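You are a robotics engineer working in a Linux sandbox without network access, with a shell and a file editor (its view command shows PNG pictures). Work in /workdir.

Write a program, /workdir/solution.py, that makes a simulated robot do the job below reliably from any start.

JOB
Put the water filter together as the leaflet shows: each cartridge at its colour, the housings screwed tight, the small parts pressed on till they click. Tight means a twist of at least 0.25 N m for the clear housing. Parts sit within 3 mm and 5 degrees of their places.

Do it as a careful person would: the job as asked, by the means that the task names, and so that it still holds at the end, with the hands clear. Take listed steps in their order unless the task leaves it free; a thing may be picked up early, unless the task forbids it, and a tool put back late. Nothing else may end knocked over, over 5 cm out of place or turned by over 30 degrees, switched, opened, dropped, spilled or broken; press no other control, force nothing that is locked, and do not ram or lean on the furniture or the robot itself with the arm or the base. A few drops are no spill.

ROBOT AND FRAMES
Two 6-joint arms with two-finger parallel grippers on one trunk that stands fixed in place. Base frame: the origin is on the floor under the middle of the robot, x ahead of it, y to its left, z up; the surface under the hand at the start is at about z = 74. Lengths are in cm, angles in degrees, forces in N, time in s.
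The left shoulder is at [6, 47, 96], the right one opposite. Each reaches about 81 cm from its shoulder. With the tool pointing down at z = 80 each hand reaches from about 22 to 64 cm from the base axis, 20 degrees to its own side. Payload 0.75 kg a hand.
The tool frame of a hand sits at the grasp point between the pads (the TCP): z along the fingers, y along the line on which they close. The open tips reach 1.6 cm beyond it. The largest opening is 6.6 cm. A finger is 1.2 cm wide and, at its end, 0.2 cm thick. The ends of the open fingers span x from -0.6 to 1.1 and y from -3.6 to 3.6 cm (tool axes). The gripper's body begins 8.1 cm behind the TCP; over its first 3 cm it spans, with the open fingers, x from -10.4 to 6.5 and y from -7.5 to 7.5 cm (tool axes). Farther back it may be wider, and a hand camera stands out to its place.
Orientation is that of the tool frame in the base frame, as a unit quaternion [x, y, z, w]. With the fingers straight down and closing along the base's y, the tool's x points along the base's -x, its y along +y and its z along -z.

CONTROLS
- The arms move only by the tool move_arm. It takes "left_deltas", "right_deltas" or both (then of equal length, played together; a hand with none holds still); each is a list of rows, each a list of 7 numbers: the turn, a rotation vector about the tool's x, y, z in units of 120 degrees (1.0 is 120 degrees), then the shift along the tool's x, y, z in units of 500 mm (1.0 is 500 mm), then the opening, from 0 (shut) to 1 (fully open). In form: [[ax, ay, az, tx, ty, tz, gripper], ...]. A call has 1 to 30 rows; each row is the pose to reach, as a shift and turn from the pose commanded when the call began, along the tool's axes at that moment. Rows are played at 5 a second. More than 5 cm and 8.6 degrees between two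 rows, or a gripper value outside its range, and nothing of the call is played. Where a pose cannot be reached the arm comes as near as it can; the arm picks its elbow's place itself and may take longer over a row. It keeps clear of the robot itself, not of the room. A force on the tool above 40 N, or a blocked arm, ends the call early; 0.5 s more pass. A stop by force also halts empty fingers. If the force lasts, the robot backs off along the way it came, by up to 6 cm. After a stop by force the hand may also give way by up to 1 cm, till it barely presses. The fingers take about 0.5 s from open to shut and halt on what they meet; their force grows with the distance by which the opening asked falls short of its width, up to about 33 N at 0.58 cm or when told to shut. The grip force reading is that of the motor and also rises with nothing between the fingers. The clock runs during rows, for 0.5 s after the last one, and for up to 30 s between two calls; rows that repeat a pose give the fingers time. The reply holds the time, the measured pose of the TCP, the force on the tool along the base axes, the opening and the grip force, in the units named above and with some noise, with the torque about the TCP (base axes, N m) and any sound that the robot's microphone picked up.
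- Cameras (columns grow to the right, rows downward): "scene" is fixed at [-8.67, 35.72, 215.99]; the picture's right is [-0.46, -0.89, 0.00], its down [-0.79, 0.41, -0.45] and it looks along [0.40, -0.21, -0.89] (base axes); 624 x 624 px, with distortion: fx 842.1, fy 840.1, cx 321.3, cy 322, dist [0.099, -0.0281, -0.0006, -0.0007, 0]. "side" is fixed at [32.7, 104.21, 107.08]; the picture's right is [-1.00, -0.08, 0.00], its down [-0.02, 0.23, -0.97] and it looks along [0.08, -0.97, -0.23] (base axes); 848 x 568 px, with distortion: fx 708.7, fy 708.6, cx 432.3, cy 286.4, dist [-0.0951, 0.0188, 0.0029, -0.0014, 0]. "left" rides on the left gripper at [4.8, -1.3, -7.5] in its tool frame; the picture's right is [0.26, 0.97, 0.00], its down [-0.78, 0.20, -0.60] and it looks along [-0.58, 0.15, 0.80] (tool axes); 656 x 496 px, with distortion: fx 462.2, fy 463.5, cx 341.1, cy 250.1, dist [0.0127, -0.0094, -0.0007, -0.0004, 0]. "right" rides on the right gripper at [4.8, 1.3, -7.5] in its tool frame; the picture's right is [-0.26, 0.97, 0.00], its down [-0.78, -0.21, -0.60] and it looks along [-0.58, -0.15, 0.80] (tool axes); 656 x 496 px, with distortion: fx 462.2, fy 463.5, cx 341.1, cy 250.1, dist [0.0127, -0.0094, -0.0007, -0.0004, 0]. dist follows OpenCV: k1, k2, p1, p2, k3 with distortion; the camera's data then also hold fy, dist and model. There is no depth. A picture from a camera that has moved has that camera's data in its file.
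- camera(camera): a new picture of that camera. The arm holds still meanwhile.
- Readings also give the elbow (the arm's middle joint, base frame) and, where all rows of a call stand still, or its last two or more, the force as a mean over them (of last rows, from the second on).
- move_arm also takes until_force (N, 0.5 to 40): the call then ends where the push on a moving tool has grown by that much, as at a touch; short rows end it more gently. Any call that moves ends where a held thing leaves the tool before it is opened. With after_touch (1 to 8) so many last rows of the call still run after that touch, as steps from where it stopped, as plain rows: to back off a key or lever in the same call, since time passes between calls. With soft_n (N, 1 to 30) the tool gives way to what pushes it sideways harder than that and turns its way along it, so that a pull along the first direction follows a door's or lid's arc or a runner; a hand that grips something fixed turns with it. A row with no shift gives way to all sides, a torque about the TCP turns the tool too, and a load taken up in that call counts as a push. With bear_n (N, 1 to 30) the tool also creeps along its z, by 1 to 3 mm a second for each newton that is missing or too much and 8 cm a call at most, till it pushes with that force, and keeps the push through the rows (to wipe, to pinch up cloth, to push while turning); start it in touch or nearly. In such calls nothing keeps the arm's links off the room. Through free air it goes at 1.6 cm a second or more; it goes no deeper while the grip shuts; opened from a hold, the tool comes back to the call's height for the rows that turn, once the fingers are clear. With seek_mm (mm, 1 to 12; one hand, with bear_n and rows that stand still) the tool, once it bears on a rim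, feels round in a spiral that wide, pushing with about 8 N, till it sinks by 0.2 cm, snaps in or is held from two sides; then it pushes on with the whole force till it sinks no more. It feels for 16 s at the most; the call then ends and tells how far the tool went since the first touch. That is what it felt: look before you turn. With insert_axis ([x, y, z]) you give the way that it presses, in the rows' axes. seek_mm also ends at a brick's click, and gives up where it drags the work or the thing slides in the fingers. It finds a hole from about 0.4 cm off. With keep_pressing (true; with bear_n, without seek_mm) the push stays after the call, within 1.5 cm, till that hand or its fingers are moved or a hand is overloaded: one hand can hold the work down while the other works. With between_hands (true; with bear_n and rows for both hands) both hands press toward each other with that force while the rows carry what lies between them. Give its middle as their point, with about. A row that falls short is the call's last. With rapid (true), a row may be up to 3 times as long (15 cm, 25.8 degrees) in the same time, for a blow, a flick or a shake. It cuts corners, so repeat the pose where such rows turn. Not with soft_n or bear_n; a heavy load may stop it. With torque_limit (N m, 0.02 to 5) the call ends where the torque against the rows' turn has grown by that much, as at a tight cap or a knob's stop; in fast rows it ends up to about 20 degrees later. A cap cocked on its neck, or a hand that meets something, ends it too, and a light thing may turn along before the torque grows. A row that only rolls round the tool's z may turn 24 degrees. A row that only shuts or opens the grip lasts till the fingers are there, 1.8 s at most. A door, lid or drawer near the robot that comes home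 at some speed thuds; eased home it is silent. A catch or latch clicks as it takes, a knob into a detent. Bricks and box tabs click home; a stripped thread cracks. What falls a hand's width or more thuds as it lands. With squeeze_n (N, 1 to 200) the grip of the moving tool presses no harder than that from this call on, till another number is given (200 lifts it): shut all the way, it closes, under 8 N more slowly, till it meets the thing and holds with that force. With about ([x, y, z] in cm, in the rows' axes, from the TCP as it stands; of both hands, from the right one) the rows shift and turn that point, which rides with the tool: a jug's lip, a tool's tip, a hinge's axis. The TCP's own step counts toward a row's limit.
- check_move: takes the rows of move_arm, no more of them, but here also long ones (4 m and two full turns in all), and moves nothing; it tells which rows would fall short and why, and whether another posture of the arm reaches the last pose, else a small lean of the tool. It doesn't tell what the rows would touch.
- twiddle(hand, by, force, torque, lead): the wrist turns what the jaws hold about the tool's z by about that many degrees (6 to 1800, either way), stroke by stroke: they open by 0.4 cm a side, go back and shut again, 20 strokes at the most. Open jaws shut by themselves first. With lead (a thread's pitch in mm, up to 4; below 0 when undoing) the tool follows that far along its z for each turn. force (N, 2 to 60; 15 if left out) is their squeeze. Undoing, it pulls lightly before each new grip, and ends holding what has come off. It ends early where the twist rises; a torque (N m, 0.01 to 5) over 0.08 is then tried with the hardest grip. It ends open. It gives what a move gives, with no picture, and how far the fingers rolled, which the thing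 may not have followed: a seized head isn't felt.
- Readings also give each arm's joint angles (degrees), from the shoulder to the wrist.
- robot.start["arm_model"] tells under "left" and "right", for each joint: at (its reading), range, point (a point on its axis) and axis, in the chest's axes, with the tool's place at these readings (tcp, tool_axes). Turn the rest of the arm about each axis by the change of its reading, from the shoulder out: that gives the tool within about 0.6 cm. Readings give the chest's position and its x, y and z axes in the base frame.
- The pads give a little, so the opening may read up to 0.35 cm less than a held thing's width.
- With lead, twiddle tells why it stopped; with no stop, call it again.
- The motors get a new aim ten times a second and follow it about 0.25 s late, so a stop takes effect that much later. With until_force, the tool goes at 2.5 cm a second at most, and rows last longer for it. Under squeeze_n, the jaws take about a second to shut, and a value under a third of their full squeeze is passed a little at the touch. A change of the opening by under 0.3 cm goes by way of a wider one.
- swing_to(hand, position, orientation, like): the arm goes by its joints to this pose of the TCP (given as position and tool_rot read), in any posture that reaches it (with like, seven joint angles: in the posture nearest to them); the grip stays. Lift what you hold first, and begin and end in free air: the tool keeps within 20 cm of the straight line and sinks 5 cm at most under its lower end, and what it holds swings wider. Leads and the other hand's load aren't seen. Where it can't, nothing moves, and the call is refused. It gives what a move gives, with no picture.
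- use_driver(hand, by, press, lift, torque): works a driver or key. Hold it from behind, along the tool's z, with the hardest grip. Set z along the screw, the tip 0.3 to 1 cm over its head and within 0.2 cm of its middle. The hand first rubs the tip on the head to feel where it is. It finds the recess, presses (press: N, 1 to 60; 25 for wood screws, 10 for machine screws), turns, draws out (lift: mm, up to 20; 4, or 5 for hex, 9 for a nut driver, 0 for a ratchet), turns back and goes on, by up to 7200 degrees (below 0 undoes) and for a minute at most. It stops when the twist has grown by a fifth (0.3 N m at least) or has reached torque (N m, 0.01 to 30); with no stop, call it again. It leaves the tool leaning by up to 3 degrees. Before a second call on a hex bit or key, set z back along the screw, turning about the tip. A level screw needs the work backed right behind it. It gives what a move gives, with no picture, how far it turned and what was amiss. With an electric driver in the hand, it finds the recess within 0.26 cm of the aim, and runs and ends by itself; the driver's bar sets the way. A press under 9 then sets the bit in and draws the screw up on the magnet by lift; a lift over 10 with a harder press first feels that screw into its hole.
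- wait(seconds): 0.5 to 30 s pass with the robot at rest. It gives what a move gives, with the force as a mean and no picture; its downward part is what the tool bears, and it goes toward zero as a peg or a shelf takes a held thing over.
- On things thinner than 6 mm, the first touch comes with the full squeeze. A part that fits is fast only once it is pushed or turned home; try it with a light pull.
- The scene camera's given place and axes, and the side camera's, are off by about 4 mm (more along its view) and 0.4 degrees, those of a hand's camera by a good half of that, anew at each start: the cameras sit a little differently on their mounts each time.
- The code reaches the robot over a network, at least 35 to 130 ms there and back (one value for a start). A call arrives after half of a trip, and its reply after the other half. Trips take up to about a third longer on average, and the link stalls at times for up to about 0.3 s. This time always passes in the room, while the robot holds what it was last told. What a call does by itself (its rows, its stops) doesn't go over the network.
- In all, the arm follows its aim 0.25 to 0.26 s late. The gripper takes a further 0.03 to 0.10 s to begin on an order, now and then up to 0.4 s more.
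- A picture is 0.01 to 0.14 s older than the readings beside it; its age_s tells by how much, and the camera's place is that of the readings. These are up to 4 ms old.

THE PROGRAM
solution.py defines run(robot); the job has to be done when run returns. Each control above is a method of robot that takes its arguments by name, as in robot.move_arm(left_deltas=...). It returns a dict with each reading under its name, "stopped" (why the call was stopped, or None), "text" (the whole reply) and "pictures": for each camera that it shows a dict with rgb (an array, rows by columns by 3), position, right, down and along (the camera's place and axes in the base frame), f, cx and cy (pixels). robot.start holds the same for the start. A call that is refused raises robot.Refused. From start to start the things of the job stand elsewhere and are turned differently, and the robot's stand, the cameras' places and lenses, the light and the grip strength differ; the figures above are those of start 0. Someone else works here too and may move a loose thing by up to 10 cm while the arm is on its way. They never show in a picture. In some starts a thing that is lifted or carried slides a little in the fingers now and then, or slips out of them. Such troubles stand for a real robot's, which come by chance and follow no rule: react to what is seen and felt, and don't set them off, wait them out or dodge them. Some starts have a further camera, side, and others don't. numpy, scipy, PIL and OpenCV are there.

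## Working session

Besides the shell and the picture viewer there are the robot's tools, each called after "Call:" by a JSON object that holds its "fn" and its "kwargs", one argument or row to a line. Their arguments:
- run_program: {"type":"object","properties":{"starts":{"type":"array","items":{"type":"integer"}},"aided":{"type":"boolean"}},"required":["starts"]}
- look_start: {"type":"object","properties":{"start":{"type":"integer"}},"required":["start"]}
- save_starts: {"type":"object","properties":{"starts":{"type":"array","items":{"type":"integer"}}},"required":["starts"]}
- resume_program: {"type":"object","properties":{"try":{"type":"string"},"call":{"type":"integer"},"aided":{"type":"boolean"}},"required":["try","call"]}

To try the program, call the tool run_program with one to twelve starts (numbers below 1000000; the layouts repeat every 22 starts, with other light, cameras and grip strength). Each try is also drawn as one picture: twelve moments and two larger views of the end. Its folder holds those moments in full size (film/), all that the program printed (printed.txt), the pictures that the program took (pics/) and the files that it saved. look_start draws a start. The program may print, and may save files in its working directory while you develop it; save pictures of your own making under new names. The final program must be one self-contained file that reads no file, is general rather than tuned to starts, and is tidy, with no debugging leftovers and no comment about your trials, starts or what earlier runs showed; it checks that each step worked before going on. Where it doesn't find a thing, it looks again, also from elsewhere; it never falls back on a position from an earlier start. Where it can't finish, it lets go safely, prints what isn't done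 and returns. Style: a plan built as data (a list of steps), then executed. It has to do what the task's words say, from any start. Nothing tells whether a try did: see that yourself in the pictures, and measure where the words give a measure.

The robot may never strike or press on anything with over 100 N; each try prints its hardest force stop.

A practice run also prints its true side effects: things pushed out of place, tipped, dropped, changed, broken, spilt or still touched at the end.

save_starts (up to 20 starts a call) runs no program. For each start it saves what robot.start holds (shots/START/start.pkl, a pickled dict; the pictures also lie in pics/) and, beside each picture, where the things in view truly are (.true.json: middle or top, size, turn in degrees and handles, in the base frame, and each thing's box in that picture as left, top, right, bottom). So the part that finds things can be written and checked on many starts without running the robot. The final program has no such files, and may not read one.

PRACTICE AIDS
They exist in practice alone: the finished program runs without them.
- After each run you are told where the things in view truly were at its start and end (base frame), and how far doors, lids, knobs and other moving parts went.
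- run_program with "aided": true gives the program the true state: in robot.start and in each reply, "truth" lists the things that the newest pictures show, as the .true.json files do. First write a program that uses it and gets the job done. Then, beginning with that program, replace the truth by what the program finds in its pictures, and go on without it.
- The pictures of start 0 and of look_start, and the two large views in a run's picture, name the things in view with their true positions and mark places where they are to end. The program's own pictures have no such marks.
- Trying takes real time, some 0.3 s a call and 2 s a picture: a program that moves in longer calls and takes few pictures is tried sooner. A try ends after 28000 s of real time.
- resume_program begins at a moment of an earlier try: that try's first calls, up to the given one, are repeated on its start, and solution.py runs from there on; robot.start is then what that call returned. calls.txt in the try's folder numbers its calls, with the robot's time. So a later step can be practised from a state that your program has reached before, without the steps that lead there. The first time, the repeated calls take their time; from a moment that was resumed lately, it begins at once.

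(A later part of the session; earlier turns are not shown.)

```bash
cd /workdir && cat src/i_plan.py src/j_ways.py
```

```text
# ---------------------------------------------------------------- keeping clear

def box_gap(*beyond):
    """The distance from a box, given how far points lie beyond each pair of its faces."""
    return np.sqrt(sum(np.maximum(d, 0) ** 2 for d in beyond)) + np.minimum(functools.reduce(np.maximum, beyond), 0)


def tube_gap(points, tubes):
    axis, length = unit(tubes[:, 3:6] - tubes[:, :3]), norm(tubes[:, 3:6] - tubes[:, :3])
    along = points @ axis.T - (tubes[:, :3] * axis).sum(1)
    apart = (points ** 2).sum(1)[:, None] - 2 * points @ tubes[:, :3].T + (tubes[:, :3] ** 2).sum(1)
    radial = np.sqrt(np.maximum(apart - along ** 2, 0))
    return box_gap(radial - tubes[:, 6], np.abs(along - length / 2) - length / 2).min(initial=9)


def finger_gap(points, opening):
    """The least distance of points in the tool frame from the fingers."""
    x, y, z = points[(np.abs(points - [0, 0, -3]) < [6, 9.5, 8]).all(1)].T
    low, high, inner, outer = (np.interp(-z, -FINGER[:, 0], FINGER[:, k]) for k in range(1, 5))
    side = np.abs(y) - opening / 2
    return box_gap(np.maximum(low - x, x - high), np.maximum(inner - side, side - outer),
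                   np.maximum(z - FINGER[0, 0], FINGER[-1, 0] - z)).min(initial=9)


def body_gap(points, hand):
    """The least distance of points in the tool frame from the rail, the bracket, the wrist and the camera."""
    x, y, z = points[(np.abs(points - [-2, 0, -15]) < [13, 11, 12]).all(1)].T
    y = y if hand == "right" else -y
    return min(gap.min(initial=9) for gap in (
        box_gap(np.abs(x) - np.interp(np.abs(y), [3, 7.5], [3.3, 2.2]), np.abs(y) - 7.5, np.abs(z + 9.6) - 1.5),
        box_gap(np.abs(x + 7) - 4, np.abs(y) - 2.2, np.abs(z + 11.75) - 2.25),
        box_gap(np.hypot(x, y) - 3.5, np.abs(z + 16.5) - 7),
        np.sqrt((x - 5.4) ** 2 + (y - 1.45) ** 2 + np.maximum(z + 8.3, 0) ** 2 + np.minimum(z + 11, 0) ** 2) - 1.4))


BODY_CORNERS = np.array([(x, side * y, z) for side in (-1, 1) for x, y, z in (
    (6.6, 2.0, -7.4), (6.8, 2.0, -11), (2.2, 7.5, -8.1), (-2.2, 7.5, -8.1), (-11, 2.2, -9.5), (-11, 2.2, -14))])


def heights(p, R, opening):
    """The lowest point of the fingers and of the gripper's body, for a pose or for a stack of poses."""
    fingers = np.array([finger_corners(opening, side) for side in (-1, 1)]).reshape(-1, 3)
    return [p[..., 2] + (R[..., 2, :] @ corners.T).min(-1) for corners in (fingers, BODY_CORNERS)]


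def forearm(hand, q):
    points = chain(hand, q)[2]
    return np.array([[*points[2], *points[3], 3.5, 0, 0, 1]])


def clearance(arm, q, points, floor, opening, load):
    """How far the arm, with the tubes that it carries, is from the points and the table in this posture."""
    p, R = forward(arm.hand, q + arm.offset)
    local, carried = (points - p) @ R, placed(load, (p, R))
    near = local[norm(local) < 19]
    slope = norm(unit(carried[:, 3:6] - carried[:, :3])[:, :2])
    lowest = (np.minimum(carried[:, 2], carried[:, 5]) - carried[:, 6] * slope).min(initial=200)
    return min(finger_gap(near, opening), body_gap(local, arm.hand), tube_gap(near, load),
               tube_gap(points[points[:, 2] > floor + 8], forearm(arm.hand, q + arm.offset)),
               min(lowest, *heights(p, R, opening)) - floor)


def raised(arm, q, level, back=0):
    """A posture with the tool turned the same way, but back along its fingers and at this height at least;
    it is drawn in as far as need be."""
    p, R = forward(arm.hand, q + arm.offset)
    p = p - back * R[:, 2]
    inward = unit((shoulder(arm.hand) - p) * [1, 1, 0])
    poses = ((p + max(level - p[2], 0) * UP + drawn * inward, R) for drawn in range(24))
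    return next((found for found in itertools.starmap(arm.solve, poses) if found is not None), q)


def route(arm, goal, points, floor, load):
    """Joint readings that lead to the goal, as low as the things on the table allow."""
    def gaps(path):
        return np.array([clearance(arm, q, points, floor, arm.opening, load) for q in path])

    ends, best = np.minimum(gaps([arm.q, goal]), 3), (np.inf,)
    for level, back in itertools.product((0, 85, 90, 95, 101, 107, 113), (0, 7)):
        stops = [arm.q, raised(arm, arm.q, 0, back), raised(arm, arm.q, level, back),
                 raised(arm, goal, level, back), raised(arm, goal, 0, back), goal]
        legs = [(a, b) for a, b in itertools.pairwise(stops) if np.abs(b - a).max() > 0.05] or [(arm.q, goal)]
        fine = [q for a, b in legs for q in arm.arc(a, b, 2.0, 7.0)]
        steps = np.arange(1, len(fine) + 1)
        wanted = np.minimum(np.minimum(ends[0] + 0.4 * steps, ends[1] + 0.4 * steps[::-1]) - 0.5, 2.8)
        best = min(best, (max((wanted - gaps(fine)).max(), 0), level, legs), key=lambda item: item[0])
        if best[0] == 0:
            break
    if best[0] > 1.6:
        raise Trouble("there is no clear way")
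    return [q for a, b in best[2] for q in arm.arc(a, b) + [b]][:-1]


# ---------------------------------------------------------------- choosing grasps

# Ways to hold each part: the height on it, its width there, the spot of the pads (x, z), and a cost.
GRIPS = {"seal": [(0.19, 5.86, 0.35, 1.0, 0), (0.19, 5.86, 0.66, 1.45, 3)],
         "cartridge": [(5.2, 3.9, 0.3, 0.6, 0), (6.5, 3.9, 0.3, 1.1, 2)],
         "end cap": [(1.95, 1.74, 0.42, 1.25, 0), (1.0, 3.4, 0.3, 1.0, 4)],
         "housing": [(7.2, 5.56, 0.3, 0.6, 0), (8.5, 5.56, 0.3, 0.9, 1)],
         "drain cap": [(1.3, 1.94, 0.3, 1.0, 0), (1.7, 1.94, 0.42, 1.3, 1)],
         "elbow": [(1.8, 2.34, 0.3, 0.9, 0), (2.3, 2.34, 0.42, 1.25, 1)],
         "spout": [(5.4, 0.8, 0.3, 0.6, 0), (2.3, 3.6, 0.3, 0.9, 1), (9.0, 0.8, 0.3, 0.6, 5)],
         "knob": [(1.5, 2.92, 0.3, 0.9, 0)],
         "post": [(0.55, 0.9, 0.42, 1.25, 0)]}
TILTS = (0, 10, 18, 26, 34, 41, 48, 55, 61, 72, 90, 125, -50, -125)
SPINS = np.arange(0, 360, 10)
TO_PICK, TO_LEAVE = 2.4, 1.2  # how much wider than the part the fingers open
LIFT = 3.5  # how far a part goes straight up from the table
REGRASP = 5.0  # the cost of setting a part down and taking it anew


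class Hold:
    """One way to hold a kind of part: the tool's poses in the part's frame, one for each spin round its axis."""

    def __init__(self, kind, grip, tilt):
        self.height, self.width, x, z, cost = grip
        self.kind, self.pad, self.tilt = kind, np.array([x, 0, z]), tilt
        self.R = np.array([tool_rot(spin, tilt) for spin in SPINS])
        self.p = self.height * UP - self.R @ self.pad
        own = shell(SHAPES[kind], 0.3)
        wider = own[(norm(own[:, :2]) > self.width / 2 + 0.15)]
        self.cost = np.full(len(SPINS), cost + min(((tilt - 28) / 24) ** 2, 3.0))
        for k, (p, R) in enumerate(zip(self.p, self.R)):
            fingers = min(finger_gap((wider - p) @ R + [0, 0, back], opening)
                          for back, opening in ((0, self.width), (2, self.opening(TO_LEAVE)), (4, FULL_OPENING)))
            body = body_gap((own - p) @ R, "right")
            self.cost[k] += cramp(min(5 * fingers, body)) / 2

    def opening(self, more):
        return min(self.width + more, FULL_OPENING)

    def under(self, tool, pose):
        """How far the fingertips stand out under a seal in this pose, for the tool's pose or poses."""
        return np.maximum(pose[0][2] - heights(*tool, self.width)[0], 0) * (self.kind == "seal")

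    def letting_go(self, tool, pose):
        """The tool's pose or poses, raised till the fingertips are level with this pose of a seal."""
        return tool[0] + np.multiply.outer(self.under(tool, pose), UP), tool[1]


@functools.cache
def holds(kind):
    return [Hold(kind, grip, tilt) for grip in GRIPS[kind] for tilt in TILTS]


def cramp(gap):
    return 6 * max(1 - gap / 2.5, 0) ** 2 if gap > 0.25 else np.inf


def stand_costs(arm, hold, p, R, points, room, rise, more, enough=None, anywhere=False):
    """The cost of each of several tool poses at which a part is taken or left. The tool goes `rise` straight up
    with the part, and back along its fingers without it. Only the `enough` easiest poses that work are judged.
    With `anywhere`, the arm's reach is left out of account."""
    opening, floor = hold.opening(more), room.floor
    ground = np.where(beyond_base(room.base, p) < 0, room.base[0][2], floor)
    moves = [(p, opening), (p - 4 * R[:, :, 2], opening), (p + rise * UP, hold.width)]
    q = np.array([inverse(arm.hand, at, R) - arm.offset for at, _ in moves])
    tips, body = heights(p, R, opening)
    cost = np.where((tips > ground - 0.2) & (body > floor + 0.5), 0.0 if anywhere else strain(q).max(0), np.inf)
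    worked = 0
    for k in np.argsort(cost)[:np.isfinite(cost).sum()]:
        if worked == enough:
            cost[k] = np.inf
            continue
        above = points[points[:, 2] > min(tips[k], body[k] - 2.5) - 0.03]
        beside = above[:, 2] > max(tips[k] - 0.03, ground[k] + 0.01)
        link = NOTHING if anywhere else forearm(arm.hand, q[0, k] + arm.offset)
        gap = min(body[k] - floor, tube_gap(above[above[:, 2] > floor + 8], link))
        for at, width in moves:
            if gap > 0.25:
                local = (above - at[k]) @ R[k]
                gap = min(gap, 2.5 * finger_gap(local[beside], width), body_gap(local, arm.hand))
        cost[k] += cramp(gap)
        worked += gap > 1.8
    return cost


def nearby(points, pose):
    return points[norm((points - pose[0])[:, :2]) < 32]


def all_stands(arms, kind, room, pose, points, rise, more, leaving=False, every=False):
    """The costs of taking or leaving a part in this pose, by arm, hold and spin."""
    points, enough = nearby(points, pose), None if every or kind in POINTED else 2
    costs = np.full((len(arms), len(holds(kind)), len(SPINS)), np.inf)
    for (i, arm), (j, hold) in itertools.product(enumerate(arms), enumerate(holds(kind))):
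        if np.isfinite(hold.cost).any():
            tool = pose[0] + hold.p @ pose[1].T, pose[1] @ hold.R
            costs[i, j] = stand_costs(arm, hold, *(hold.letting_go(tool, pose) if leaving else tool),
                                      points, room, rise, more, enough)
    return costs


# ---------------------------------------------------------------- choosing ways

REST_AREAS = [(30, 5), (37, -5), (30, 24), (30, -24), (44, 46), (44, -30)]
LAST_RESORT = 45.0  # the cost of putting a part down on any free spot


def free_spots(room, step):
    """The spots of the table where a part may be put down, and how far they are from the nearest thing."""
    spots = room.open_table(step, 4.0)
    gap = cKDTree(room.points()[:, :2]).query(spots[:, :2])[0]
    free = (spots[:, 0] > 26) & (np.abs(spots[:, 1]) < 52) & (reach_to(spots) < 70) & (gap > 4.5)
    return spots[free], gap[free]


def rest_spots(room):
    """A free spot of the table in each of the areas where parts may be put down."""
    spots, gap = free_spots(room, 1.5)
    worth = [np.minimum(gap, 10) - 0.3 * norm(spots[:, :2] - area) for area in REST_AREAS]
    return spots[np.unique(np.argmax(worth, 1))]


def round_about(points, kind, pose):
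    """The points, less those on which a part in this pose sits."""
    return points[norm((points - pose[0])[:, :2]) > SHAPES[kind][:, 6].max() + 0.6]


def rise_from(kind):
    """How far a part goes straight up from its seat till it is clear."""
    return SEATS[kind].lip - SEATS[kind].leave + 1.5


def seat_stands(arms, room, step, points):
    pose = within(room.base, room.seat(step))
    return all_stands(arms, step.kind, room, pose, round_about(points, step.kind, pose), rise_from(step.kind),
                      TO_LEAVE, leaving=True)


def seat_cost(arms, room, step):
    """How hard it is for the best hand and hold to get at the seat of a step, loose parts aside."""
    return (seat_stands(arms, room, step, room.points(room.loose())) + [hold.cost for hold in holds(step.kind)]).min()


class Journey:
    """The cheapest way of a loose part to the seat of a step: straight there, or by way of rests on the table,
    where it changes hands, hold or direction. Without a step it goes to a rest that is out of the way."""

    def __init__(self, arms, room, part, step=None, ignored=()):
        self.room, self.part, self.step = room, part, step
        kind, points = part.kind, room.points([part, *ignored])
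        stands = functools.partial(all_stands, arms, kind, room, points=points, rise=LIFT, more=TO_PICK)
        upness = part.pose[1][2, 2]
        turns = [part.pose[1]] * bool(abs(upness) < 0.85) + lying(kind) * bool(upness < -0.3)
        self.rests, taking, leaving = [], [], []
        for spot in rest_spots(room):
            for pose in [(spot, np.eye(3))] + [resting(part.shape, rot_z(yaw) @ R, spot, room.floor)
                                               for R in turns for yaw in range(0, 360, 45)]:
                costs = stands(pose)
                left = stands(pose, leaving=True) if kind == "seal" else costs
                for k in range(len(SPINS) if kind in POINTED and pose[0] is spot else 1):
                    self.rests.append((pose[0], rot_z(SPINS[k]) @ pose[1]))
                    taking.append(np.roll(costs, -k, -1))
                    leaving.append(np.roll(left, -k, -1))
        taking, leaving = np.array(taking), np.array(leaving)
        own = np.array([hold.cost for hold in holds(kind)]) + part.snags
        straight = onward = self.any_spin(seat_stands(arms, room, step, points) if step else taking[0] + np.inf)
        for _ in range(4):
            self.values = REGRASP + (taking + own + onward).min((1, 2, 3)) if step else self.in_the_way()
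            onward = np.minimum(straight, self.any_spin((leaving + self.values[:, None, None, None]).min(0)))
        self.rise = max(LIFT, rise_from(kind) * (beyond_base(room.base, part.pose[0]) < 0))
        costs = stands(part.pose, rise=self.rise) + own + onward
        i, j, self.spin = best = np.unravel_index(costs.argmin(), costs.shape)
        self.arm, self.hold, self.cost = arms[i], holds(kind)[j], costs[best]
        self.straight = straight[best] == onward[best]
        self.snag = np.zeros((*costs.shape[:2], 1))
        self.snag[i, j] = 2.0

    def any_spin(self, costs):
        """The costs with the spin left free where the part is round."""
        return costs if self.part.kind in POINTED else np.broadcast_to(costs.min(-1, keepdims=True), costs.shape)

    def in_the_way(self):
        spots = np.array([pose[0] for pose in self.rests])
        return (np.maximum(25 - beyond_base(self.room.base, spots), 0) / 3
                + np.maximum(18 - norm(spots - self.part.pose[0]), 0))

    def grasp(self, back=0.0):
        """The tool's pose in which it takes the part, or that far back along its fingers."""
        p, R = within(self.part.pose, (self.hold.p[self.spin], self.hold.R[self.spin]))
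        return p - back * R[:, 2], R

    def next_stop(self, held, to_seat):
        """The pose to which the part goes from the hand, as it truly lies there, and whether that is its seat."""
        kind, points, best = self.part.kind, self.room.points(), (np.inf,)
        free = cKDTree(points[:, :2]).query([pose[0][:2] for pose in self.rests])[0] > 3.5
        stops = [(np.minimum(value, 30), pose, False) for value, pose, ok in zip(self.values, self.rests, free) if ok]
        stops += [(LAST_RESORT + max(8 - gap, 0), (spot, np.eye(3)), False)
                  for spot, gap in zip(*free_spots(self.room, 4.0))]
        if to_seat and self.step and self.hold.under(tool_for(ORIGIN, held), ORIGIN) < 1.0:
            stops.append((0, within(self.room.base, self.room.seat(self.step)), True))
        for value, pose, final in sorted(stops, key=lambda stop: stop[0]):
            if value >= best[0]:
                break
            spins = [0] if kind in POINTED and value < LAST_RESORT else SPINS
            poses = [(pose[0], pose[1] @ rot_z(spin)) for spin in spins]
            tools = [np.array(stack) for stack in zip(*[tool_for(turned, held) for turned in poses])]
            p, R = self.hold.letting_go(tools, pose)
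            costs = value + stand_costs(self.arm, self.hold, p, R, round_about(nearby(points, pose), kind, pose),
                                        self.room, rise_from(kind) if final else LIFT, TO_LEAVE, 6)
            best = min(best, (costs.min(), poses[costs.argmin()], final), key=lambda stop: stop[0])
        if best[0] == np.inf:
            raise Trouble(f"there is no place for the {self.part.name}")
        note('next stop', best[0], best[1][0], best[2])
        return best[1:]


def choose_journey(arms, room, parts, step):
    """The cheapest journey of one of the parts to the seat, or of another part that is in its way."""
    best = min((Journey(arms, room, part, step) for part in parts), key=lambda journey: journey.cost)
    if best.cost > 14:
        ends = np.array([best.part.pose[0], within(room.base, room.seat(step))[0]])
        near = sorted((part for part in room.loose() if part is not best.part),
                      key=lambda part: norm((ends - part.pose[0])[:, :2]).min() - part.shape[:, 5].max())[:4]
        if Journey(arms, room, best.part, step, near).cost < best.cost - 1.5 * REGRASP:
            for k, other in enumerate(near):
                if Journey(arms, room, best.part, step, near[:k + 1]).cost < best.cost - 1.5 * REGRASP:
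                    return Journey(arms, room, other)
    return best


def viewpoints(arm, mount, marks, room, others, count):
    """One or two postures from which the hand's camera sees the marks well, from different sides."""
    azimuth, tilt, far = np.array(list(itertools.product(SPINS, (0, 12, 24, 36), (17, 22, 28, 36)))).T
    R = np.array([tool_rot(*angles) for angles in zip(azimuth, tilt)])
    along = R @ mount[1][:, 2]
    eyes = marks.mean(0) - far[:, None] * along
    q = inverse(arm.hand, eyes - R @ mount[0], R) - arm.offset
    cost = strain(q) + far / 8 + tilt / 30 + np.abs(q[:, 5]) / 90
    usable, points = np.argsort(cost)[:min(np.isfinite(cost).sum(), 160)], room.points()
    points = points[norm(points - marks.mean(0)) < 45]
    for k in usable:
        high = points[points[:, 2] > eyes[k, 2] - 14]
        cost[k] += cramp(clearance(arm, q[k], high, room.floor, FULL_OPENING, NOTHING) - 1.5)
        cost[k] += 8 * hidden(marks, eyes[k], others).mean()
    if not np.isfinite(cost[usable]).any():
        raise Trouble("there is no place to look from")
    apart = np.degrees(np.arccos(np.clip(along[usable] @ along[usable].T, -1, 1)))
    pairs = cost[usable] + cost[usable, None] + (count - 1) * np.maximum(38 - apart, 0) / 6
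    chosen = usable[list(np.unravel_index(pairs.argmin(), pairs.shape))]
    return sorted(q[chosen], key=lambda posture: np.abs(posture - arm.q).sum())[:count]


def turning_range(arms, room, pose, points):
    """The arm and the hold that turn a housing best, and the directions of the tool between which they do."""
    costs = all_stands(arms, "housing", room, pose, round_about(points, "housing", pose), 0, TO_PICK, every=True)
    best = (np.inf,)
    for (i, arm), (j, hold) in itertools.product(enumerate(arms), enumerate(holds("housing"))):
        q = inverse(arm.hand, pose[0] + hold.p, hold.R)
        smooth = np.abs(np.roll(q, -1, 0) - q).max(1) < 28
        for first, count in itertools.product(np.flatnonzero(np.isfinite(costs[i, j])), range(2, 10)):
            spins = (first + np.arange(count + 1)) % len(SPINS)
            if smooth[spins[:-1]].all():
                best = min(best, (costs[i, j, spins].max() + hold.cost[first] / 2 + 24 / count,
                                  arm, hold, SPINS[first] + 10 * count, SPINS[first]), key=lambda way: way[0])
    if best[0] == np.inf:
        raise Trouble("no hand can turn the housing")
    note('turning range', best[0], best[1].hand, best[2].height, best[2].tilt, best[3:])
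    return best[1:]


# ---------------------------------------------------------------- moving the base
# Here spots and directions on the table are complex numbers. A need is a set of spots in the base's frame,
# each with a limit: one of them has to lie within its limit of a shoulder.

ALL_SEATS = [(np.array([complex(*at)]), np.array([limit]))
             for spots, limit in ((SOCKETS, 70.5), (POSTS.values(), 73.5)) for at in spots]
PULL_WAYS = np.arange(0, 360, 20)
DRAG, GYRATION = 19.0, 13.0  # the base's friction on the table, and how far from its middle that acts


def flat(p):
    return p[..., 0] + 1j * p[..., 1]


def wrist_need(arms, room, step):
    """The spots over which a wrist can be while its hand fits the part of a step."""
    pose, wrists = within(room.base, room.seat(step)), [np.full((1, 3), 500.0)]
    points = round_about(nearby(room.points(room.loose()), pose), step.kind, pose)
    for hold in holds(step.kind):
        if 0 <= hold.tilt < 60:
            p, R = pose[0] + hold.p @ pose[1].T, pose[1] @ hold.R
            costs = stand_costs(arms[0], hold, p, R, points, room, rise_from(step.kind), TO_LEAVE, anywhere=True)
            wrists.append((p - TOOL_LENGTH * R[:, :, 2])[costs + hold.cost < 7])
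    wrists = np.vstack(wrists)
    return (flat((wrists - room.base[0]) @ room.base[1]),
            np.sqrt(np.maximum(57.0 ** 2 - (wrists[:, 2] - shoulder("left")[2]) ** 2, 0)))


def too_far(needs, centre, facing):
    """By how much the needs are missed, for a pose or for many poses of the base."""
    shoulders = [np.asarray((flat(shoulder(hand)) - centre) / facing)[..., None] for hand in HANDS]
    misses = [np.min([(np.abs(spots - at) - limits).min(-1) for at in shoulders], 0) for spots, limits in needs]
    return np.sqrt((np.maximum(misses, 0) ** 2).sum(0))


def dragged(centre, facing, at, shift):
    """The base's pose once a point of it is drawn a little way over the table."""
    lever = facing * at
    turn = (shift * np.conj(lever)).imag / (GYRATION ** 2 + np.abs(lever) ** 2)
    return centre + shift - 1j * turn * lever, facing * np.exp(1j * turn)


class Pull:
    """The first of a few pulls on bare posts that slide the base, clear of what is fixed, to meet the needs."""

    def __init__(self, arms, room, needs):
        start, points = (flat(room.base[0]), flat(room.base[1][:, 0])), room.points(room.loose())
        posts = [at for at in POSTS.values() if not any(part.seat and part.step.at == at for part in room.parts)]
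        poses = [(room.base[0] + room.base[1] @ [*at, 0], np.eye(3)) for at in posts]
        grips = np.array([self.efforts(arms, room.base, pose[0]) + [hold.cost for hold in holds("post")]
                          + all_stands(arms, "post", room, pose, round_about(points, "post", pose), 0, TO_PICK,
                                       every=True) for pose in poses])
        grips = grips.reshape(-1, *grips.shape[2:])
        handles = np.repeat([complex(*at) for at in posts], len(PULL_WAYS))
        ways = np.tile(np.exp(1j * np.radians(PULL_WAYS)), len(posts))
        low = room.fixed[(room.fixed[:, 2] < room.base[0][2]) & (beyond_base(room.base, room.fixed) < 24)]
        low = np.unique(flat(low).round())
        self.missed, first = self.search(needs, start, handles, ways, grips.min((1, 2, 3)), low)
        choice, self.length = divmod(first, 10) if first >= 0 else (0, 0)
        i, j, spin = np.unravel_index(grips[choice].argmin(), grips.shape[1:])
        self.arm, self.hold, self.post = arms[i], holds("post")[j], posts[choice // len(PULL_WAYS)]
        self.way = heading(PULL_WAYS[choice % len(PULL_WAYS)])
        self.bases = [room.base]  # the base's poses, cm by cm
        for _ in range(self.length):
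            start = dragged(*start, handles[choice], ways[choice])
            self.bases.append((np.array([start[0].real, start[0].imag, room.base[0][2]]),
                               rot_z(np.angle(start[1], deg=True))))
        self.grasp = self.hold.p[spin], self.hold.R[spin]

    def tool(self, base, back=0.0):
        p, R = self.grasp
        return base[0] + base[1] @ [*self.post, 0] + p - back * R[:, 2], R

    @staticmethod
    def efforts(arms, base, post):
        """The costs of pulling at a post, by way, arm and spin: the pads slip along their faces,
        and an arm is weak across its reach."""
        ways = np.exp(1j * np.radians(PULL_WAYS))
        force = DRAG / np.hypot(1, (ways * np.conj(flat(post - base[0]))).imag / GYRATION)
        across = np.array([force * (ways * np.conj(flat(unit(post - shoulder(arm.hand))))).imag for arm in arms]).T
        slip = 10 * np.maximum(np.abs(np.cos(np.radians(PULL_WAYS[:, None] - SPINS))) - 0.55, 0)
        return slip[:, None, None] + 0.6 * np.maximum(np.abs(across) - 6, 0)[..., None, None] ** 2

    @staticmethod
    def search(needs, start, handles, ways, costs, low):
        """A beam search: what the best run of pulls leaves missed, and its first pull as 10 * choice + length."""
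        def gap(centre, facing):
            local = (low - centre[..., None]) / facing[..., None]
            return np.maximum(np.abs(local.real) - BASE_SIZE[0] / 2, np.abs(local.imag) - BASE_SIZE[1] / 2).min(-1)

        centre, facing, spent, first = np.array(start[:1]), np.array(start[1:]), np.zeros(1), np.full(1, -1)
        least, best = min(gap(centre, facing)[0] - 0.05, 0.6), (too_far(needs, *start), too_far(needs, *start), -1)
        for _ in range(5):
            pose, cost, found = (centre[:, None], facing[:, None]), spent[:, None] + 0.15 + 0.06 * costs, []
            for length in range(1, 7):
                pose = dragged(*pose, handles, ways)
                cost = np.where(gap(*pose) > least, cost + 0.02, np.inf)
                code = np.where(first[:, None] < 0, 10 * np.arange(len(ways)) + length, first[:, None])
                found.append((*pose, cost, code, too_far(needs, *pose)))
            centre, facing, spent, first, missed = (np.ravel(column) for column in zip(*found))
            order = np.argsort(missed + spent)
            cells = np.c_[centre.real / 1.5, centre.imag / 1.5, np.angle(facing, deg=True) / 3][order].round()
            keep = order[np.sort(np.unique(cells, axis=0, return_index=True)[1])[:30]]
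            best = min(best, (missed[keep[0]] + spent[keep[0]], missed[keep[0]], first[keep[0]]))
            centre, facing, spent, first = centre[keep], facing[keep], spent[keep], first[keep]
        return best[1:]
```

```bash
cd /workdir && cat src/a_kin.py src/b_arm.py src/m_job.py
```

```text
import collections
import contextlib
import copy
import functools
import itertools

import cv2
import numpy as np
from scipy.linalg import block_diag
from scipy.sparse import coo_matrix
from scipy.sparse.csgraph import connected_components
from scipy.spatial import cKDTree
from scipy.spatial.transform import Rotation

# ---------------------------------------------------------------- kinematics
# Lengths are in cm, angles in degrees, forces in N. A pose is (position, rotation matrix).

TABLE = 74.0
UP = np.array([0.0, 0.0, 1.0])
ORIGIN = (np.zeros(3), np.eye(3))
HANDS = ("left", "right")
UPPER_ARM, ARM_CRANK, FOREARM, TOOL_LENGTH = 30.594, 11.31, 30.0, 20.0
JOINT_LOW = np.array([-150.0, -60.0, 22.0, -160.0, 8.0, -165.0])
JOINT_HIGH = np.array([150.0, 68.0, 160.0, 160.0, 122.0, 165.0])
JOINT_STOP = np.array([170.0, 69.8, 168.0, 170.0, 126.0, 169.8])
JOINT_STIFFNESS = np.array([43.0, 265.0, 227.0, 10.0, 37.0, 10.4])  # N m per rad
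FULL_OPENING = 6.6


def rot_z(a):
    c, s = np.cos(np.radians(a)), np.sin(np.radians(a))
    return np.array([[c, -s, 0], [s, c, 0], [0, 0, 1]])


def rot_y(a):
    c, s = np.cos(np.radians(a)), np.sin(np.radians(a))
    return np.array([[c, 0, s], [0, 1, 0], [-s, 0, c]])


def rot_vec(v):
    return cv2.Rodrigues(np.radians(np.asarray(v, float)))[0]


def turn_of(R):
    return Rotation.from_matrix(R).as_rotvec(degrees=True)


def norm(v):
    return np.linalg.norm(v, axis=-1)


def wrap(a):
    return (a + 180.0) % 360.0 - 180.0


def bearing(v):
    return np.degrees(np.arctan2(v[1], v[0]))


def heading(a):
    return rot_z(a)[:, 0]


def tool_rot(azimuth, tilt=0.0):
    """Fingers down, then swung up by tilt toward the azimuth; they close level, the camera is below."""
    return rot_z(azimuth) @ rot_y(180.0 - tilt)


def shoulder(hand):
    return np.array([6.0, 47.0 if hand == "left" else -47.0, 96.0])


def reach_to(points):
    """How far out from the nearer shoulder the points lie."""
    return np.min([norm((points - shoulder(hand))[..., :2]) for hand in HANDS], 0)


def chain(hand, q):
    """The tool's pose, and a point and the axis of each joint."""
    s = shoulder(hand)
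    waist = rot_z(q[0])
    elbow = s + UPPER_ARM * (waist @ rot_y(q[1] + ARM_CRANK))[:, 2]
    fore = waist @ rot_y(q[1] + q[2])
    wrist = elbow + FOREARM * fore[:, 2]
    rolled = fore @ rot_z(q[3])
    bent = rolled @ rot_y(q[4])
    R = bent @ rot_z(q[5])
    points = np.array([s, s, elbow, wrist, wrist, wrist])
    axes = np.array([UP, waist[:, 1], waist[:, 1], fore[:, 2], rolled[:, 1], bent[:, 2]])
    return wrist + TOOL_LENGTH * R[:, 2], R, points, axes


def forward(hand, q):
    return chain(hand, q)[:2]


def jacobian(hand, q):
    """Shift (cm) and turn (rad) of the tool for one radian of each joint."""
    p, _, points, axes = chain(hand, q)
    return np.vstack([np.cross(axes, p - points).T, axes.T])


def inverse(hand, p, R):
    """Joint angles for a pose or for a stack of poses; NaN where the arm is too short."""
    x, y, z = np.moveaxis(p - TOOL_LENGTH * R[..., 2] - shoulder(hand), -1, 0)
    cosine = (x * x + y * y + z * z - UPPER_ARM ** 2 - FOREARM ** 2) / (2 * UPPER_ARM * FOREARM)
    bend, waist = np.arccos(np.where(np.abs(cosine) <= 1, cosine, np.nan)), np.arctan2(y, x)
    lean = np.arctan2(np.hypot(x, y), z) - np.arctan2(FOREARM * np.sin(bend), UPPER_ARM + FOREARM * cosine)
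    c0, s0, c, s = np.cos(waist), np.sin(waist), np.cos(lean + bend), np.sin(lean + bend)
    M = np.moveaxis([[c0 * c, s0 * c, -s], [-s0, c0, 0 * c], [c0 * s, s0 * s, c]], (0, 1), (-2, -1)) @ R
    angles = [waist, lean, bend, np.arctan2(M[..., 1, 2], M[..., 0, 2]), np.arccos(np.clip(M[..., 2, 2], -1, 1)),
              np.arctan2(M[..., 2, 1], -M[..., 2, 0])]
    return np.degrees(np.stack(angles, -1)) + [0, -ARM_CRANK, ARM_CRANK, 0, 0, 0]


def strain(q):
    """How awkward postures are: stretched, near the joints' limits or twisted; infinite out of range."""
    near = np.maximum(1 - np.minimum(q - JOINT_LOW, JOINT_HIGH - q) / [15, 5, 16, 30, 16, 30], 0)
    stretched = np.maximum(52 - q[..., 2], 0) / 14
    cost = 2 * (near ** 2).sum(-1) + stretched ** 2 + 0.4 * np.sin(np.radians(q[..., 3])) ** 2
    return np.where(((q >= JOINT_LOW) & (q <= JOINT_HIGH)).all(-1), cost, np.inf)


class Trouble(Exception):
    """A step did not work as it should."""


# ---------------------------------------------------------------- one arm

class Arm:
    """Moves one arm in true poses: the joints' zero errors, their sag and their friction are allowed for."""

    def __init__(self, robot, hand):
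        self.robot, self.hand = robot, hand
        self.offset = np.zeros(6)  # true joint angles less their readings
        self.bias = np.zeros(6)  # what the model of sag and friction has been seen to miss
        self.way = np.zeros(6)  # the side from which each joint last arrived
        self.heard = ""
        self.stopped = False  # a stop leaves the command known only roughly, till the next swing
        self.read(robot.start)
        self.aim = self.q.copy()
        self.grip = 1.0

    def read(self, reply):
        j = reply[self.hand + "_joint angles"]
        side = -1.0 if self.hand == "left" else 1.0
        q = np.array([side * j[0], j[1], j[3], side * j[4], j[5], side * j[6]])
        J = np.radians(jacobian(self.hand, q)[:3])
        miss = np.array(reply[self.hand + "_position"]) - forward(self.hand, q)[0]
        self.q = q + J.T @ np.linalg.solve(J @ J.T + 0.1 * np.eye(3), miss)
        self.opening = reply[self.hand + "_opening"]
        self.force = np.array(reply[self.hand + "_contact_force"])
        self.torque = np.array(reply[self.hand + "_torque"])

    @property
    def pose(self):
        return forward(self.hand, self.q + self.offset)

    def solve(self, p, R):
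        """The readings at which the tool truly has this pose, or None if they are out of range."""
        q = inverse(self.hand, np.asarray(p, float), R) - self.offset
        return q if np.all(q >= JOINT_LOW - 1.5) and np.all(q <= JOINT_HIGH + 1.5) else None

    def aim_for(self, q, way):
        """The aim that brings the joints to q against gravity and friction."""
        out = norm((chain(self.hand, q)[2][3] - shoulder(self.hand))[:2])
        sag = np.array([0, 0.0265 * out, 0.35, 0, 0.004 * out, 0])
        slack = np.array([0.17, 0.2 + 0.0125 * out, 0.32, 0.13, 0.12, 0.08])
        return q - sag + way * slack + self.bias

    def swing(self, p, R):
        """Goes through free air to a pose as read, after which the command is known exactly."""
        self.read(self.robot.swing_to(hand=self.hand, position=[float(v) for v in p],
                                      orientation=Rotation.from_matrix(R).as_quat().tolist()))
        self.aim, self.bias, self.stopped = inverse(self.hand, p, R), np.zeros(6), False

    def send(self, aims, grip=None, **options):
        """Plays a row for each set of joint aims, more where they lie far apart; tells if all were played."""
        self.grip = self.grip if grip is None else grip
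        steps, last = [], self.aim
        for aim in aims:
            aim = np.minimum(aim, JOINT_STOP)
            steps += self.arc(last, aim, 4.8, 8.2)
            last = aim
        for k in range(0, len(steps), 30):
            p0, R0 = forward(self.hand, self.aim)
            poses = [forward(self.hand, aim) for aim in steps[k:k + 30]]
            rows = [[float(v) for v in (*turn_of(R0.T @ R) / 120, *R0.T @ (p - p0) / 50, self.grip)]
                    for p, R in poses]
            reply = self.robot.move_arm(**{self.hand + "_deltas": rows}, **options)
            self.read(reply)
            self.heard += str(reply.get("heard", ""))
            if reply["stopped"] or "out of reach" in reply["text"]:
                self.bias, self.stopped = np.zeros(6), True
                self.aim = self.aim_for(self.q, 0)
                return False
            self.aim = steps[k:k + 30][-1]
        return True

    def follow(self, path, rest=0, push=(0, 0, 0), **options):
        """Follows a list of joint readings, a row each, with the aim kept ahead by the friction and the push."""
        aims, last = [], self.q
        for q in path:
            self.way = np.clip(0.5 * self.way + (q - last) / 0.12, -1, 1)
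            aims.append(self.aim_for(q, self.way) + self.lead(q, push))
            last = q
        return self.send(aims + aims[-1:] * rest, **options)

    def line(self, start, end, step=3.8, turn=6.5):
        """Joint readings along a straight line between two poses, or None if it leaves the arm's reach."""
        (p0, R0), (p1, R1) = start, end
        v = turn_of(R0.T @ R1)
        count = int(np.ceil(max(norm(p1 - p0) / step, norm(v) / turn, 1)))
        path = [self.solve(p0 + (p1 - p0) * t, R0 @ rot_vec(v * t)) for t in np.arange(1, count + 1) / count]
        return None if any(q is None for q in path) else path

    def arc(self, q0, q1, step=3.8, turn=6.5):
        """Joint readings that run evenly from one posture to another."""
        marks = np.linspace(0, 1, 2 + int(np.abs(q1 - q0).max() / 4))
        poses = [forward(self.hand, q0 + (q1 - q0) * t) for t in marks]
        least = np.abs(q1 - q0).max() / (len(marks) - 1) / (1.8 * turn) + 1e-6
        cost = [max(norm(b[0] - a[0]) / step, norm(turn_of(a[1].T @ b[1])) / turn, least)
                for a, b in itertools.pairwise(poses)]
        done = np.r_[0, np.cumsum(cost)]
        count = int(np.ceil(done[-1]))
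        return [q0 + (q1 - q0) * t for t in np.interp(np.arange(1, count + 1) / count * done[-1], done, marks)]

    def error(self, p, R):
        here, turned = self.pose
        return p - here, turn_of(R @ turned.T)

    def settle(self, p, R, across=0.09, height=0.2, tries=4):
        """Corrects the pose in free air till it is within the tolerances."""
        q = self.solve(p, R)
        for _ in range(tries):
            shift, turn = self.error(p, R)
            if q is None or norm(shift[:2]) < across and abs(shift[2]) < height and norm(turn) < 1.0:
                return
            miss = q - self.q
            self.bias += 0.5 * miss
            self.way = np.where(np.abs(miss) > 0.1, np.sign(miss), self.way)
            self.send([self.aim_for(q, self.way)] * 2)

    def lead(self, q, force):
        """The lead of the joints' aims with which the tool pushes with this force."""
        torques = jacobian(self.hand, q + self.offset)[:3].T @ np.asarray(force, float) / 100
        return np.degrees(torques / JOINT_STIFFNESS)

    def press(self, q, force):
        """Presses down with a force, with the joints aimed at q."""
        self.way = np.sign(self.lead(q, -UP)) * [0, 1, 1, 0, 1, 0]
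        return self.send([self.aim_for(q, self.way) + self.lead(q, -force * share * UP) for share in (0.7, 1, 1, 1)])

    def relax(self, force=0.0):
        """Eases a push off by small steps, so that nothing is jerked up, till it presses down with this force."""
        self.way = np.sign(self.lead(self.q, -UP)) * [0, 0.6, 0.6, 0, 0.6, 0]
        self.send(self.arc(self.aim, self.aim_for(self.q, self.way) + self.lead(self.q, -force * UP), 0.5, 1.0))

    def clicked(self):
        """Whether a part was heard to click home, and not to come off since."""
        return self.heard.rfind("snap") > self.heard.rfind("pop")

    def set_grip(self, width, **options):
        self.send([self.aim], min(width / FULL_OPENING, 1.0), **options)


# ---------------------------------------------------------------- the job

def make_plan(room, colours):
    """The leaflet's steps in its order; within a step the sockets that are hardest to reach come first."""
    sockets = sorted(SOCKETS, key=lambda at: -reach_to(room.base[0] + room.base[1] @ [*at, 0]))
    return ([Step("seal", "red", at, 0) for at in sockets]
            + [Step("cartridge", colours[SOCKETS.index(at)], at, 0) for at in sockets]
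            + [Step("end cap", "blue", at, 0) for at in sockets]
            + [Step("housing", "clear", at, 0) for at in sockets]
            + [Step("elbow", "green", POSTS["elbow"], 180), Step("drain cap", "yellow", POSTS["drain cap"], 0),
               Step("knob", "black", POSTS["knob"], 0), Step("spout", "chrome", POSTS["spout"], 0)])


def shut_in(arms, room, plan):
    """The steps whose posts no hand could reach once the parts before them are on, wherever the base were slid."""
    room, found = copy.deepcopy(room), []
    for step in plan:
        if step.kind in POSTS and seat_cost(arms, room, step) == np.inf:
            found += [step] * bool(Pull(arms, room, [wrist_need(arms, room, step)]).missed > 5)
        part = next(part for part in room.parts if (part.kind, part.colour) == step[:2] and not part.seat)
        part.pose, part.step, part.seat = None, step, (np.r_[step.at, SEATS[step.kind].end], rot_z(step.yaw))
    return found


def persist(fitter, action, tries=12):
    """Runs an action, and again after each trouble."""
    fitter.doubted = []
    for attempt in range(tries):
        try:
            if attempt and fitter.room:
                fitter.recover()
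            return action()
        except (Trouble, fitter.robot.Refused) as trouble:
            print(f"Trying again: {trouble}.")
            note('TROUBLE', trouble)
    raise Trouble("it failed too often")


def run(robot):
    fitter, plan = Fitter(robot), []
    try:
        colours = persist(fitter, fitter.survey, 3)
        plan = make_plan(fitter.room, colours)
        persist(fitter, functools.partial(fitter.draw_base_near, plan[0]))
        early = shut_in(fitter.arms, fitter.room, plan)
        for step in early:
            print(f"The {step.kind} goes on early: the housings will shut its post in.")
        plan = early + [step for step in plan if step not in early]
        while plan:
            if plan[0].kind in POSTS:
                persist(fitter, functools.partial(fitter.draw_base_near, plan[0]))
            persist(fitter, functools.partial(fitter.fit, plan[0]))
            plan.pop(0)
        persist(fitter, fitter.park)
    except Trouble as trouble:
        print(f"Giving up: {trouble}. Not done:", ", ".join(f"{step.colour} {step.kind}" for step in plan) or "all")
        if fitter.room:
            with contextlib.suppress(Trouble):
                persist(fitter, fitter.leave_off, 4)
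```

```bash
cd /workdir && cat src/c_view.py src/e_shape.py; cat dev/ck.py; cat dev/launch.sh
```

```text
# ---------------------------------------------------------------- pictures

class View:
    """A picture, its lens and the pose of its camera."""

    def __init__(self, picture):
        self.rgb = picture["rgb"]
        self.focal = np.array([picture["f"], picture.get("fy", picture["f"])])
        self.centre = np.array([picture["cx"], picture["cy"]])
        self.dist = np.array(picture.get("dist", np.zeros(5)), float)
        self.p = np.array(picture["position"], float)
        u, _, vt = np.linalg.svd(np.array([picture["right"], picture["down"], picture["along"]]).T)
        self.R = u @ vt
        self.size = np.array(self.rgb.shape[1::-1])
        self.clear = np.ones(self.rgb.shape[:2], np.float32)  # 0 where the fingers hide the room
        self.white = np.full(3, np.percentile(self.rgb, 97))

    def project(self, points):
        c = (np.asarray(points) - self.p) @ self.R
        xy = np.clip(c[..., :2] / np.maximum(c[..., 2:], 0.05), -1.6, 1.6)
        x, y, r = xy[..., 0], xy[..., 1], (xy ** 2).sum(-1)
        k1, k2, p1, p2, _ = self.dist
        s = 1 + k1 * r + k2 * r * r
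        bent = np.stack([x * s + 2 * p1 * x * y + p2 * (r + 2 * x * x),
                         y * s + p1 * (r + 2 * y * y) + 2 * p2 * x * y], -1)
        return bent * self.focal + self.centre

    def slopes(self, pixels):
        K = np.array([[self.focal[0], 0, self.centre[0]], [0, self.focal[1], self.centre[1]], [0, 0, 1]])
        return cv2.undistortPoints(np.asarray(pixels, float).reshape(-1, 1, 2), K, self.dist).reshape(-1, 2)

    def sample(self, image, pixels):
        """The image's values at these pixels; zero outside it."""
        flat = np.asarray(pixels, np.float32).reshape(-1, 2)
        padded = np.resize(flat, (len(flat) // 500 + 1, 500, 2))
        values = cv2.remap(image, padded, None, cv2.INTER_LINEAR)
        return values.reshape(-1, *image.shape[2:])[:len(flat)].reshape(*pixels.shape[:-1], *image.shape[2:])

    def tones(self):
        """The picture with the white of the filter's base as 1."""
        return cv2.GaussianBlur((self.rgb / self.white).astype(np.float32), (0, 0), 0.7)

    def hues(self):
        """For each pixel the logarithms of red to green, of blue to green and of the brightness."""
        r, g, b = np.log(self.tones + 0.02).transpose(2, 0, 1)
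        return np.dstack([r - g, b - g, np.maximum(np.maximum(r, g), b)])

    def tints(self):
        return cv2.GaussianBlur(self.hues[..., :2] * 2.5, (0, 0), 0.8)

    def grain(self):
        """For each pixel how clear an edge runs through it, as a vector at twice the angle of its normal."""
        gx, gy = (cv2.Sobel(self.tones, cv2.CV_32F, k, 1 - k, scale=1 / 8) for k in (1, 0))
        xx, xy, yy = (gx * gx).sum(2), (gx * gy).sum(2), (gy * gy).sum(2)
        return np.dstack([xx - yy, 2 * xy]) * (self.clear / (xx + yy + 0.015 ** 2))[..., None]

    def likeness(self, colour, pixels=None):
        """How much like a colour (its hues from and to) the pixels are, from 0 to 1."""
        hues = self.hues if pixels is None else self.sample(self.hues, pixels)
        beyond = np.maximum(np.maximum(colour[0] - hues, hues - colour[1]), 0) / [0.05, 0.06, 0.2]
        return np.exp(-0.5 * (beyond ** 2).sum(-1)).astype(np.float32)

    def normals(self, points, tangents):
        """Pixels of points on edges, and the directions across those edges."""
        pixels = self.project(points)
        t = self.project(points + 0.01 * tangents) - pixels
        return pixels, t[:, ::-1] * [1, -1] / (norm(t)[:, None] + 1e-9)

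    def edges(self, pixels, across, reach, image, masked=True):
        """How far along `across` the best edge lies from each pixel, and how clear it is (0 to 1)."""
        steps = np.arange(-reach - 1.5, reach + 1.6, 0.5)
        spots = pixels[:, None] + across[:, None] * steps[:, None]
        profile = self.sample(image, spots)
        change = norm(profile[:, 4:] - profile[:, :-4])
        peak = (change[:, 1:-1] >= change[:, :-2]) & (change[:, 1:-1] > change[:, 2:])
        worth = peak * np.sqrt(change[:, 1:-1]) * np.exp(-0.7 * (steps[3:-3] / reach) ** 2)
        rows, best = np.arange(len(pixels)), worth.argmax(1)
        a, b, c = (change[rows, best + k] for k in range(3))
        found = steps[3:-3][best] + 0.25 * (a - c) / np.minimum(a - 2 * b + c, -1e-6) * peak[rows, best]
        seen = self.sample(self.clear if masked else np.ones_like(self.clear), spots).min(1) > 0.99
        return found, peak[rows, best] * seen * np.clip(b / 0.08 - 0.25, 0, 1)


def refine(misses, weights, x, home, spread, scale, rounds=3):
    """Robust least squares: the misses are in pixels; x stays within about `spread` of `home`."""
    for _ in range(rounds):
        r = misses(x)
        J = np.array([(misses(x + 1e-3 * e) - r) / 1e-3 for e in np.eye(len(x))]).T
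        w = weights / (1 + (r / scale) ** 2) ** 2
        information = J.T @ (J * w[:, None]) + np.diag(1 / spread ** 2)
        x = x - np.linalg.solve(information, J.T @ (w * r) + (x - home) / spread ** 2)
    return x, information


# ---------------------------------------------------------------- shapes in pictures
# A shape is a list of tubes, a row each: one end (3), the other end (3), outer radius, inner radius,
# whether its ends show as edges, and whether it hides what is behind it.

def upright(low, high, outer, inner=0.0, at=(0.0, 0.0), ends=True, opaque=True):
    return [*at, low, *at, high, outer, inner, ends, opaque]


def placed(tubes, pose):
    p, R = pose
    return np.c_[p + tubes[:, :3] @ R.T, p + tubes[:, 3:6] @ R.T, tubes[:, 6:]]


def within(frame, pose):
    """A pose given in a frame, in that frame's parent."""
    return frame[0] + frame[1] @ pose[0], frame[1] @ pose[1]


def relative(frame, pose):
    return frame[1].T @ (pose[0] - frame[0]), frame[1].T @ pose[1]


def differ(a, b, shift, turn):
    """Whether two poses lie farther apart than this."""
    return bool(norm(a[0] - b[0]) > shift or norm(turn_of(a[1] @ b[1].T)) > turn)


def tool_for(pose, held):
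    """The pose of the tool that gives a held part this pose."""
    R = pose[1] @ held[1].T
    return pose[0] - R @ held[0], R


def unit(v):
    return v / (norm(v)[..., None] + 1e-12)


def circle(axis, count):
    """Unit vectors round an axis."""
    first = unit(np.cross(axis, [0.21, 0.97, 0.11]))
    a = np.linspace(0, 2 * np.pi, count, endpoint=False)[:, None]
    return np.cos(a) * first + np.sin(a) * np.cross(axis, first)


def grid(*ranges):
    """All combinations of values about zero, for ranges given as (half their width, step)."""
    marks = [np.arange(-int(half / step + 1e-6), int(half / step + 1e-6) + 1) * step for half, step in ranges]
    return np.stack(np.meshgrid(*marks, indexing="ij"), -1).reshape(-1, len(ranges))


def hidden(points, eye, tubes, skin=0.02):
    """Which points lie behind or in a tube as seen from the eye."""
    tubes = tubes[tubes[:, 9] > 0]
    axis, length = unit(tubes[:, 3:6] - tubes[:, :3]), norm(tubes[:, 3:6] - tubes[:, :3])
    start, way = points[:, None] - tubes[:, :3], (eye - points)[:, None]
    s_along, w_along = (start * axis).sum(-1), (way * axis).sum(-1) + 1e-9
    start, way = start - s_along[..., None] * axis, way - w_along[..., None] * axis
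    ends = np.array([skin - s_along, length - skin - s_along]) / w_along
    speed = (way ** 2).sum(-1) + 1e-9
    nearest = -(start * way).sum(-1) / speed
    gap = ((start + nearest[..., None] * way) ** 2).sum(-1)
    outer, inner = (np.sqrt(np.maximum(r ** 2 - gap, 0) / speed)
                    for r in (tubes[:, 6] - skin, (tubes[:, 7] + skin) * (tubes[:, 7] > 0)))
    enter = np.maximum(np.maximum(ends.min(0), nearest - outer), 0)
    leave = np.minimum(np.minimum(ends.max(0), nearest + outer), 1)
    return ((leave > enter) & ((enter < nearest - inner) | (leave > nearest + inner))).any(1)


def visible(view, points, tubes):
    seen = ((points - view.p) @ view.R[:, 2] > 2) & (view.sample(view.clear, view.project(points)) > 0.99)
    for some in np.array_split(np.flatnonzero(seen), 1 + seen.sum() // 1500):
        seen[some] = ~hidden(points[some], view.p, tubes)
    return seen


def outline(view, tubes, others, spacing=7):
    """Points on the edges of tubes that the view can see, and the edges' directions there."""
    points, tangents = [np.zeros((0, 3))], [np.zeros((0, 3))]
    for tube in tubes:
        a, b, outer, inner = tube[:3], tube[3:6], tube[6], tube[7]
        axis, to_eye = unit(b - a), view.p - (a + b) / 2
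        per_cm = view.focal[0] / norm(to_eye) / spacing
        for radius in (outer, inner)[:int(tube[8]) * (1 + (inner > 0))]:
            round_ = circle(axis, int(np.clip(6.3 * radius * per_cm, 10, 48)))
            if not tube[9]:  # of a clear tube only the contour of the top shows
                round_ = round_[(round_ @ (view.p - b) > radius) != (axis @ (view.p - b) > 0)]
            for end in (a, b) if tube[9] else (b,):
                points.append(end + radius * round_)
                tangents.append(np.cross(axis, round_))
        flat = to_eye - axis * (to_eye @ axis)
        if norm(flat) > outer * 1.05:
            lean = outer / norm(flat)
            count = int(np.clip(norm(b - a) * per_cm, 1, 16))
            spine = a + (b - a) * (np.arange(count)[:, None] + 0.5) / count
            for side in (-1, 1):
                points.append(spine + outer * (lean * unit(flat) + side * np.sqrt(1 - lean ** 2)
                                               * np.cross(axis, unit(flat))))
                tangents.append(np.tile(axis, (count, 1)))
    points, tangents = np.vstack(points), np.vstack(tangents)
    seen = visible(view, points, np.vstack([tubes, others]))
    return points[seen], tangents[seen]


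def skin(tubes, inset=0.0):
    """Points spread over the outside of tubes, or that far inside them."""
    points = []
    for tube in tubes:
        a, b, outer, inner = tube[:3], tube[3:6], tube[6], tube[7]
        round_ = circle(unit(b - a), int(np.clip(6 * outer, 5, 14)))
        count = int(np.ceil(norm(b - a) / 1.5))
        radius = max(outer - inset, (outer + inner) / 2)
        points += [a + (b - a) * (k + 0.5) / count + radius * round_ for k in range(count)]
        points += [end + (outer + inner) / 2 * round_[::2] for end in (a, b)]
    return np.vstack(points)


def edge_scores(view, tubes, others, shifts, blur):
    """How well the edges of the tubes lie on edges of the picture, for each of many shifts."""
    points, tangents = outline(view, tubes, others, 2.5 * blur)
    if len(points) < 5:
        return np.zeros(len(shifts))
    across = view.normals(points, tangents)[1]
    doubled = np.c_[across[:, 0] ** 2 - across[:, 1] ** 2, 2 * across[:, 0] * across[:, 1]]
    every = len(points) // 120 + 1
    pixels = view.project(points[::every] + shifts[:, None])
    low = np.clip(pixels.min((0, 1)).astype(int) - 12, 0, view.size - 2)
    high = np.clip(pixels.max((0, 1)).astype(int) + 12, low + 2, view.size)
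    grain = cv2.GaussianBlur(view.grain[low[1]:high[1], low[0]:high[0]], (0, 0), blur)
    return (view.sample(grain, pixels - low) * doubled[::every]).sum((1, 2)) / (pixels.shape[1] + 4)


def colour_scores(view, tubes, others, shifts, colour):
    """How much of the tubes has their colour in the picture, for each of many shifts; 0.5 where none shows."""
    points = skin(tubes, 0.2)
    points = points[visible(view, points, others)]
    points = points[::len(points) // 30 + 1]
    if len(points) < 3:
        return np.full(len(shifts), 0.5)
    return view.likeness(colour, view.project(points + shifts[:, None])).mean(1)


def fit_shape(tubes, pose, views, others, spread, reaches=(5, 3, 2), frames=None):
    """Adjusts a shape's pose to the edges in the views; also tells which share of its edge points fits.
    With frames, the pose is in a frame that stood elsewhere in each view, such as a tool's.
    A shape that is mostly clear goes by its tint alone."""
    x, spread, tinted = np.zeros(6), np.array(spread, float), tubes[:, 9].mean() < 0.3
    frames = frames or [ORIGIN] * len(views)
    for reach in reaches:
        marks = []
        for view, frame in zip(views, frames):
            p, R = within(frame, moved_by(pose, x))
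            points, tangents = outline(view, placed(tubes, (p, R)), others)
            if len(points):
                pixels, across = view.normals(points, tangents)
                found, weights = view.edges(pixels, across, reach, view.tints if tinted else view.tones)
                marks.append((view, frame, (points - p) @ R, pixels + across * found[:, None], across, weights))
        if not marks:
            return pose, 0.0

        def misses(x):
            return np.concatenate([((view.project(p + points @ R.T) - pixels) * across).sum(1)
                                   for view, frame, points, pixels, across, _ in marks
                                   for p, R in [within(frame, moved_by(pose, x))]])

        weights = np.concatenate([mark[-1] for mark in marks])
        x, _ = refine(misses, weights * 0.3, x, np.zeros(6), spread, reach * 0.6)
    return moved_by(pose, x), float((weights * (np.abs(misses(x)) < 1.2)).sum() / (len(weights) + 12))
import sys,glob,re; sys.path.insert(0,'/workdir/dev')
import all as A
from all import *
def ck(run,n=None):
    d=glob.glob(f'/workdir/runs/{run}')[0]; ns=sorted(int(f.split('_')[-1][:-4]) for f in glob.glob(d+'/ck_*.pkl')); k=max(x for x in ns if n is None or x<=n)
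    class U(pickle.Unpickler):
        def persistent_load(s,i): return None
    f=U(open(f'{d}/ck_{k}.pkl','rb')).load()[0]
    for p in f.room.parts:
        p.shape=SHAPES[p.kind]
        if not hasattr(p,'strayed'): p.strayed=False; p.missed_at=[]; p.snags=0.
    return f
def log(run): return open(f'/workdir/runs/{run}/log.txt').read().split('\n')
def ws(run): return sorted(int(f[-8:-4]) for f in glob.glob(f'/workdir/runs/{run}/w*.pkl'))
#!/bin/bash
# usage: launch.sh 'arguments of go'   -- freezes the sources and writes a development solution.py
d=/workdir/frozen/$(date +%d%H%M%S); mkdir -p $d; cp /workdir/src/*.py $d
cat > /workdir/solution.py <<F
import sys,os; os.environ['SRC']='$d'; sys.path.insert(0,'/workdir/dev')
import live
def run(robot): live.go(robot,$1)
F
```

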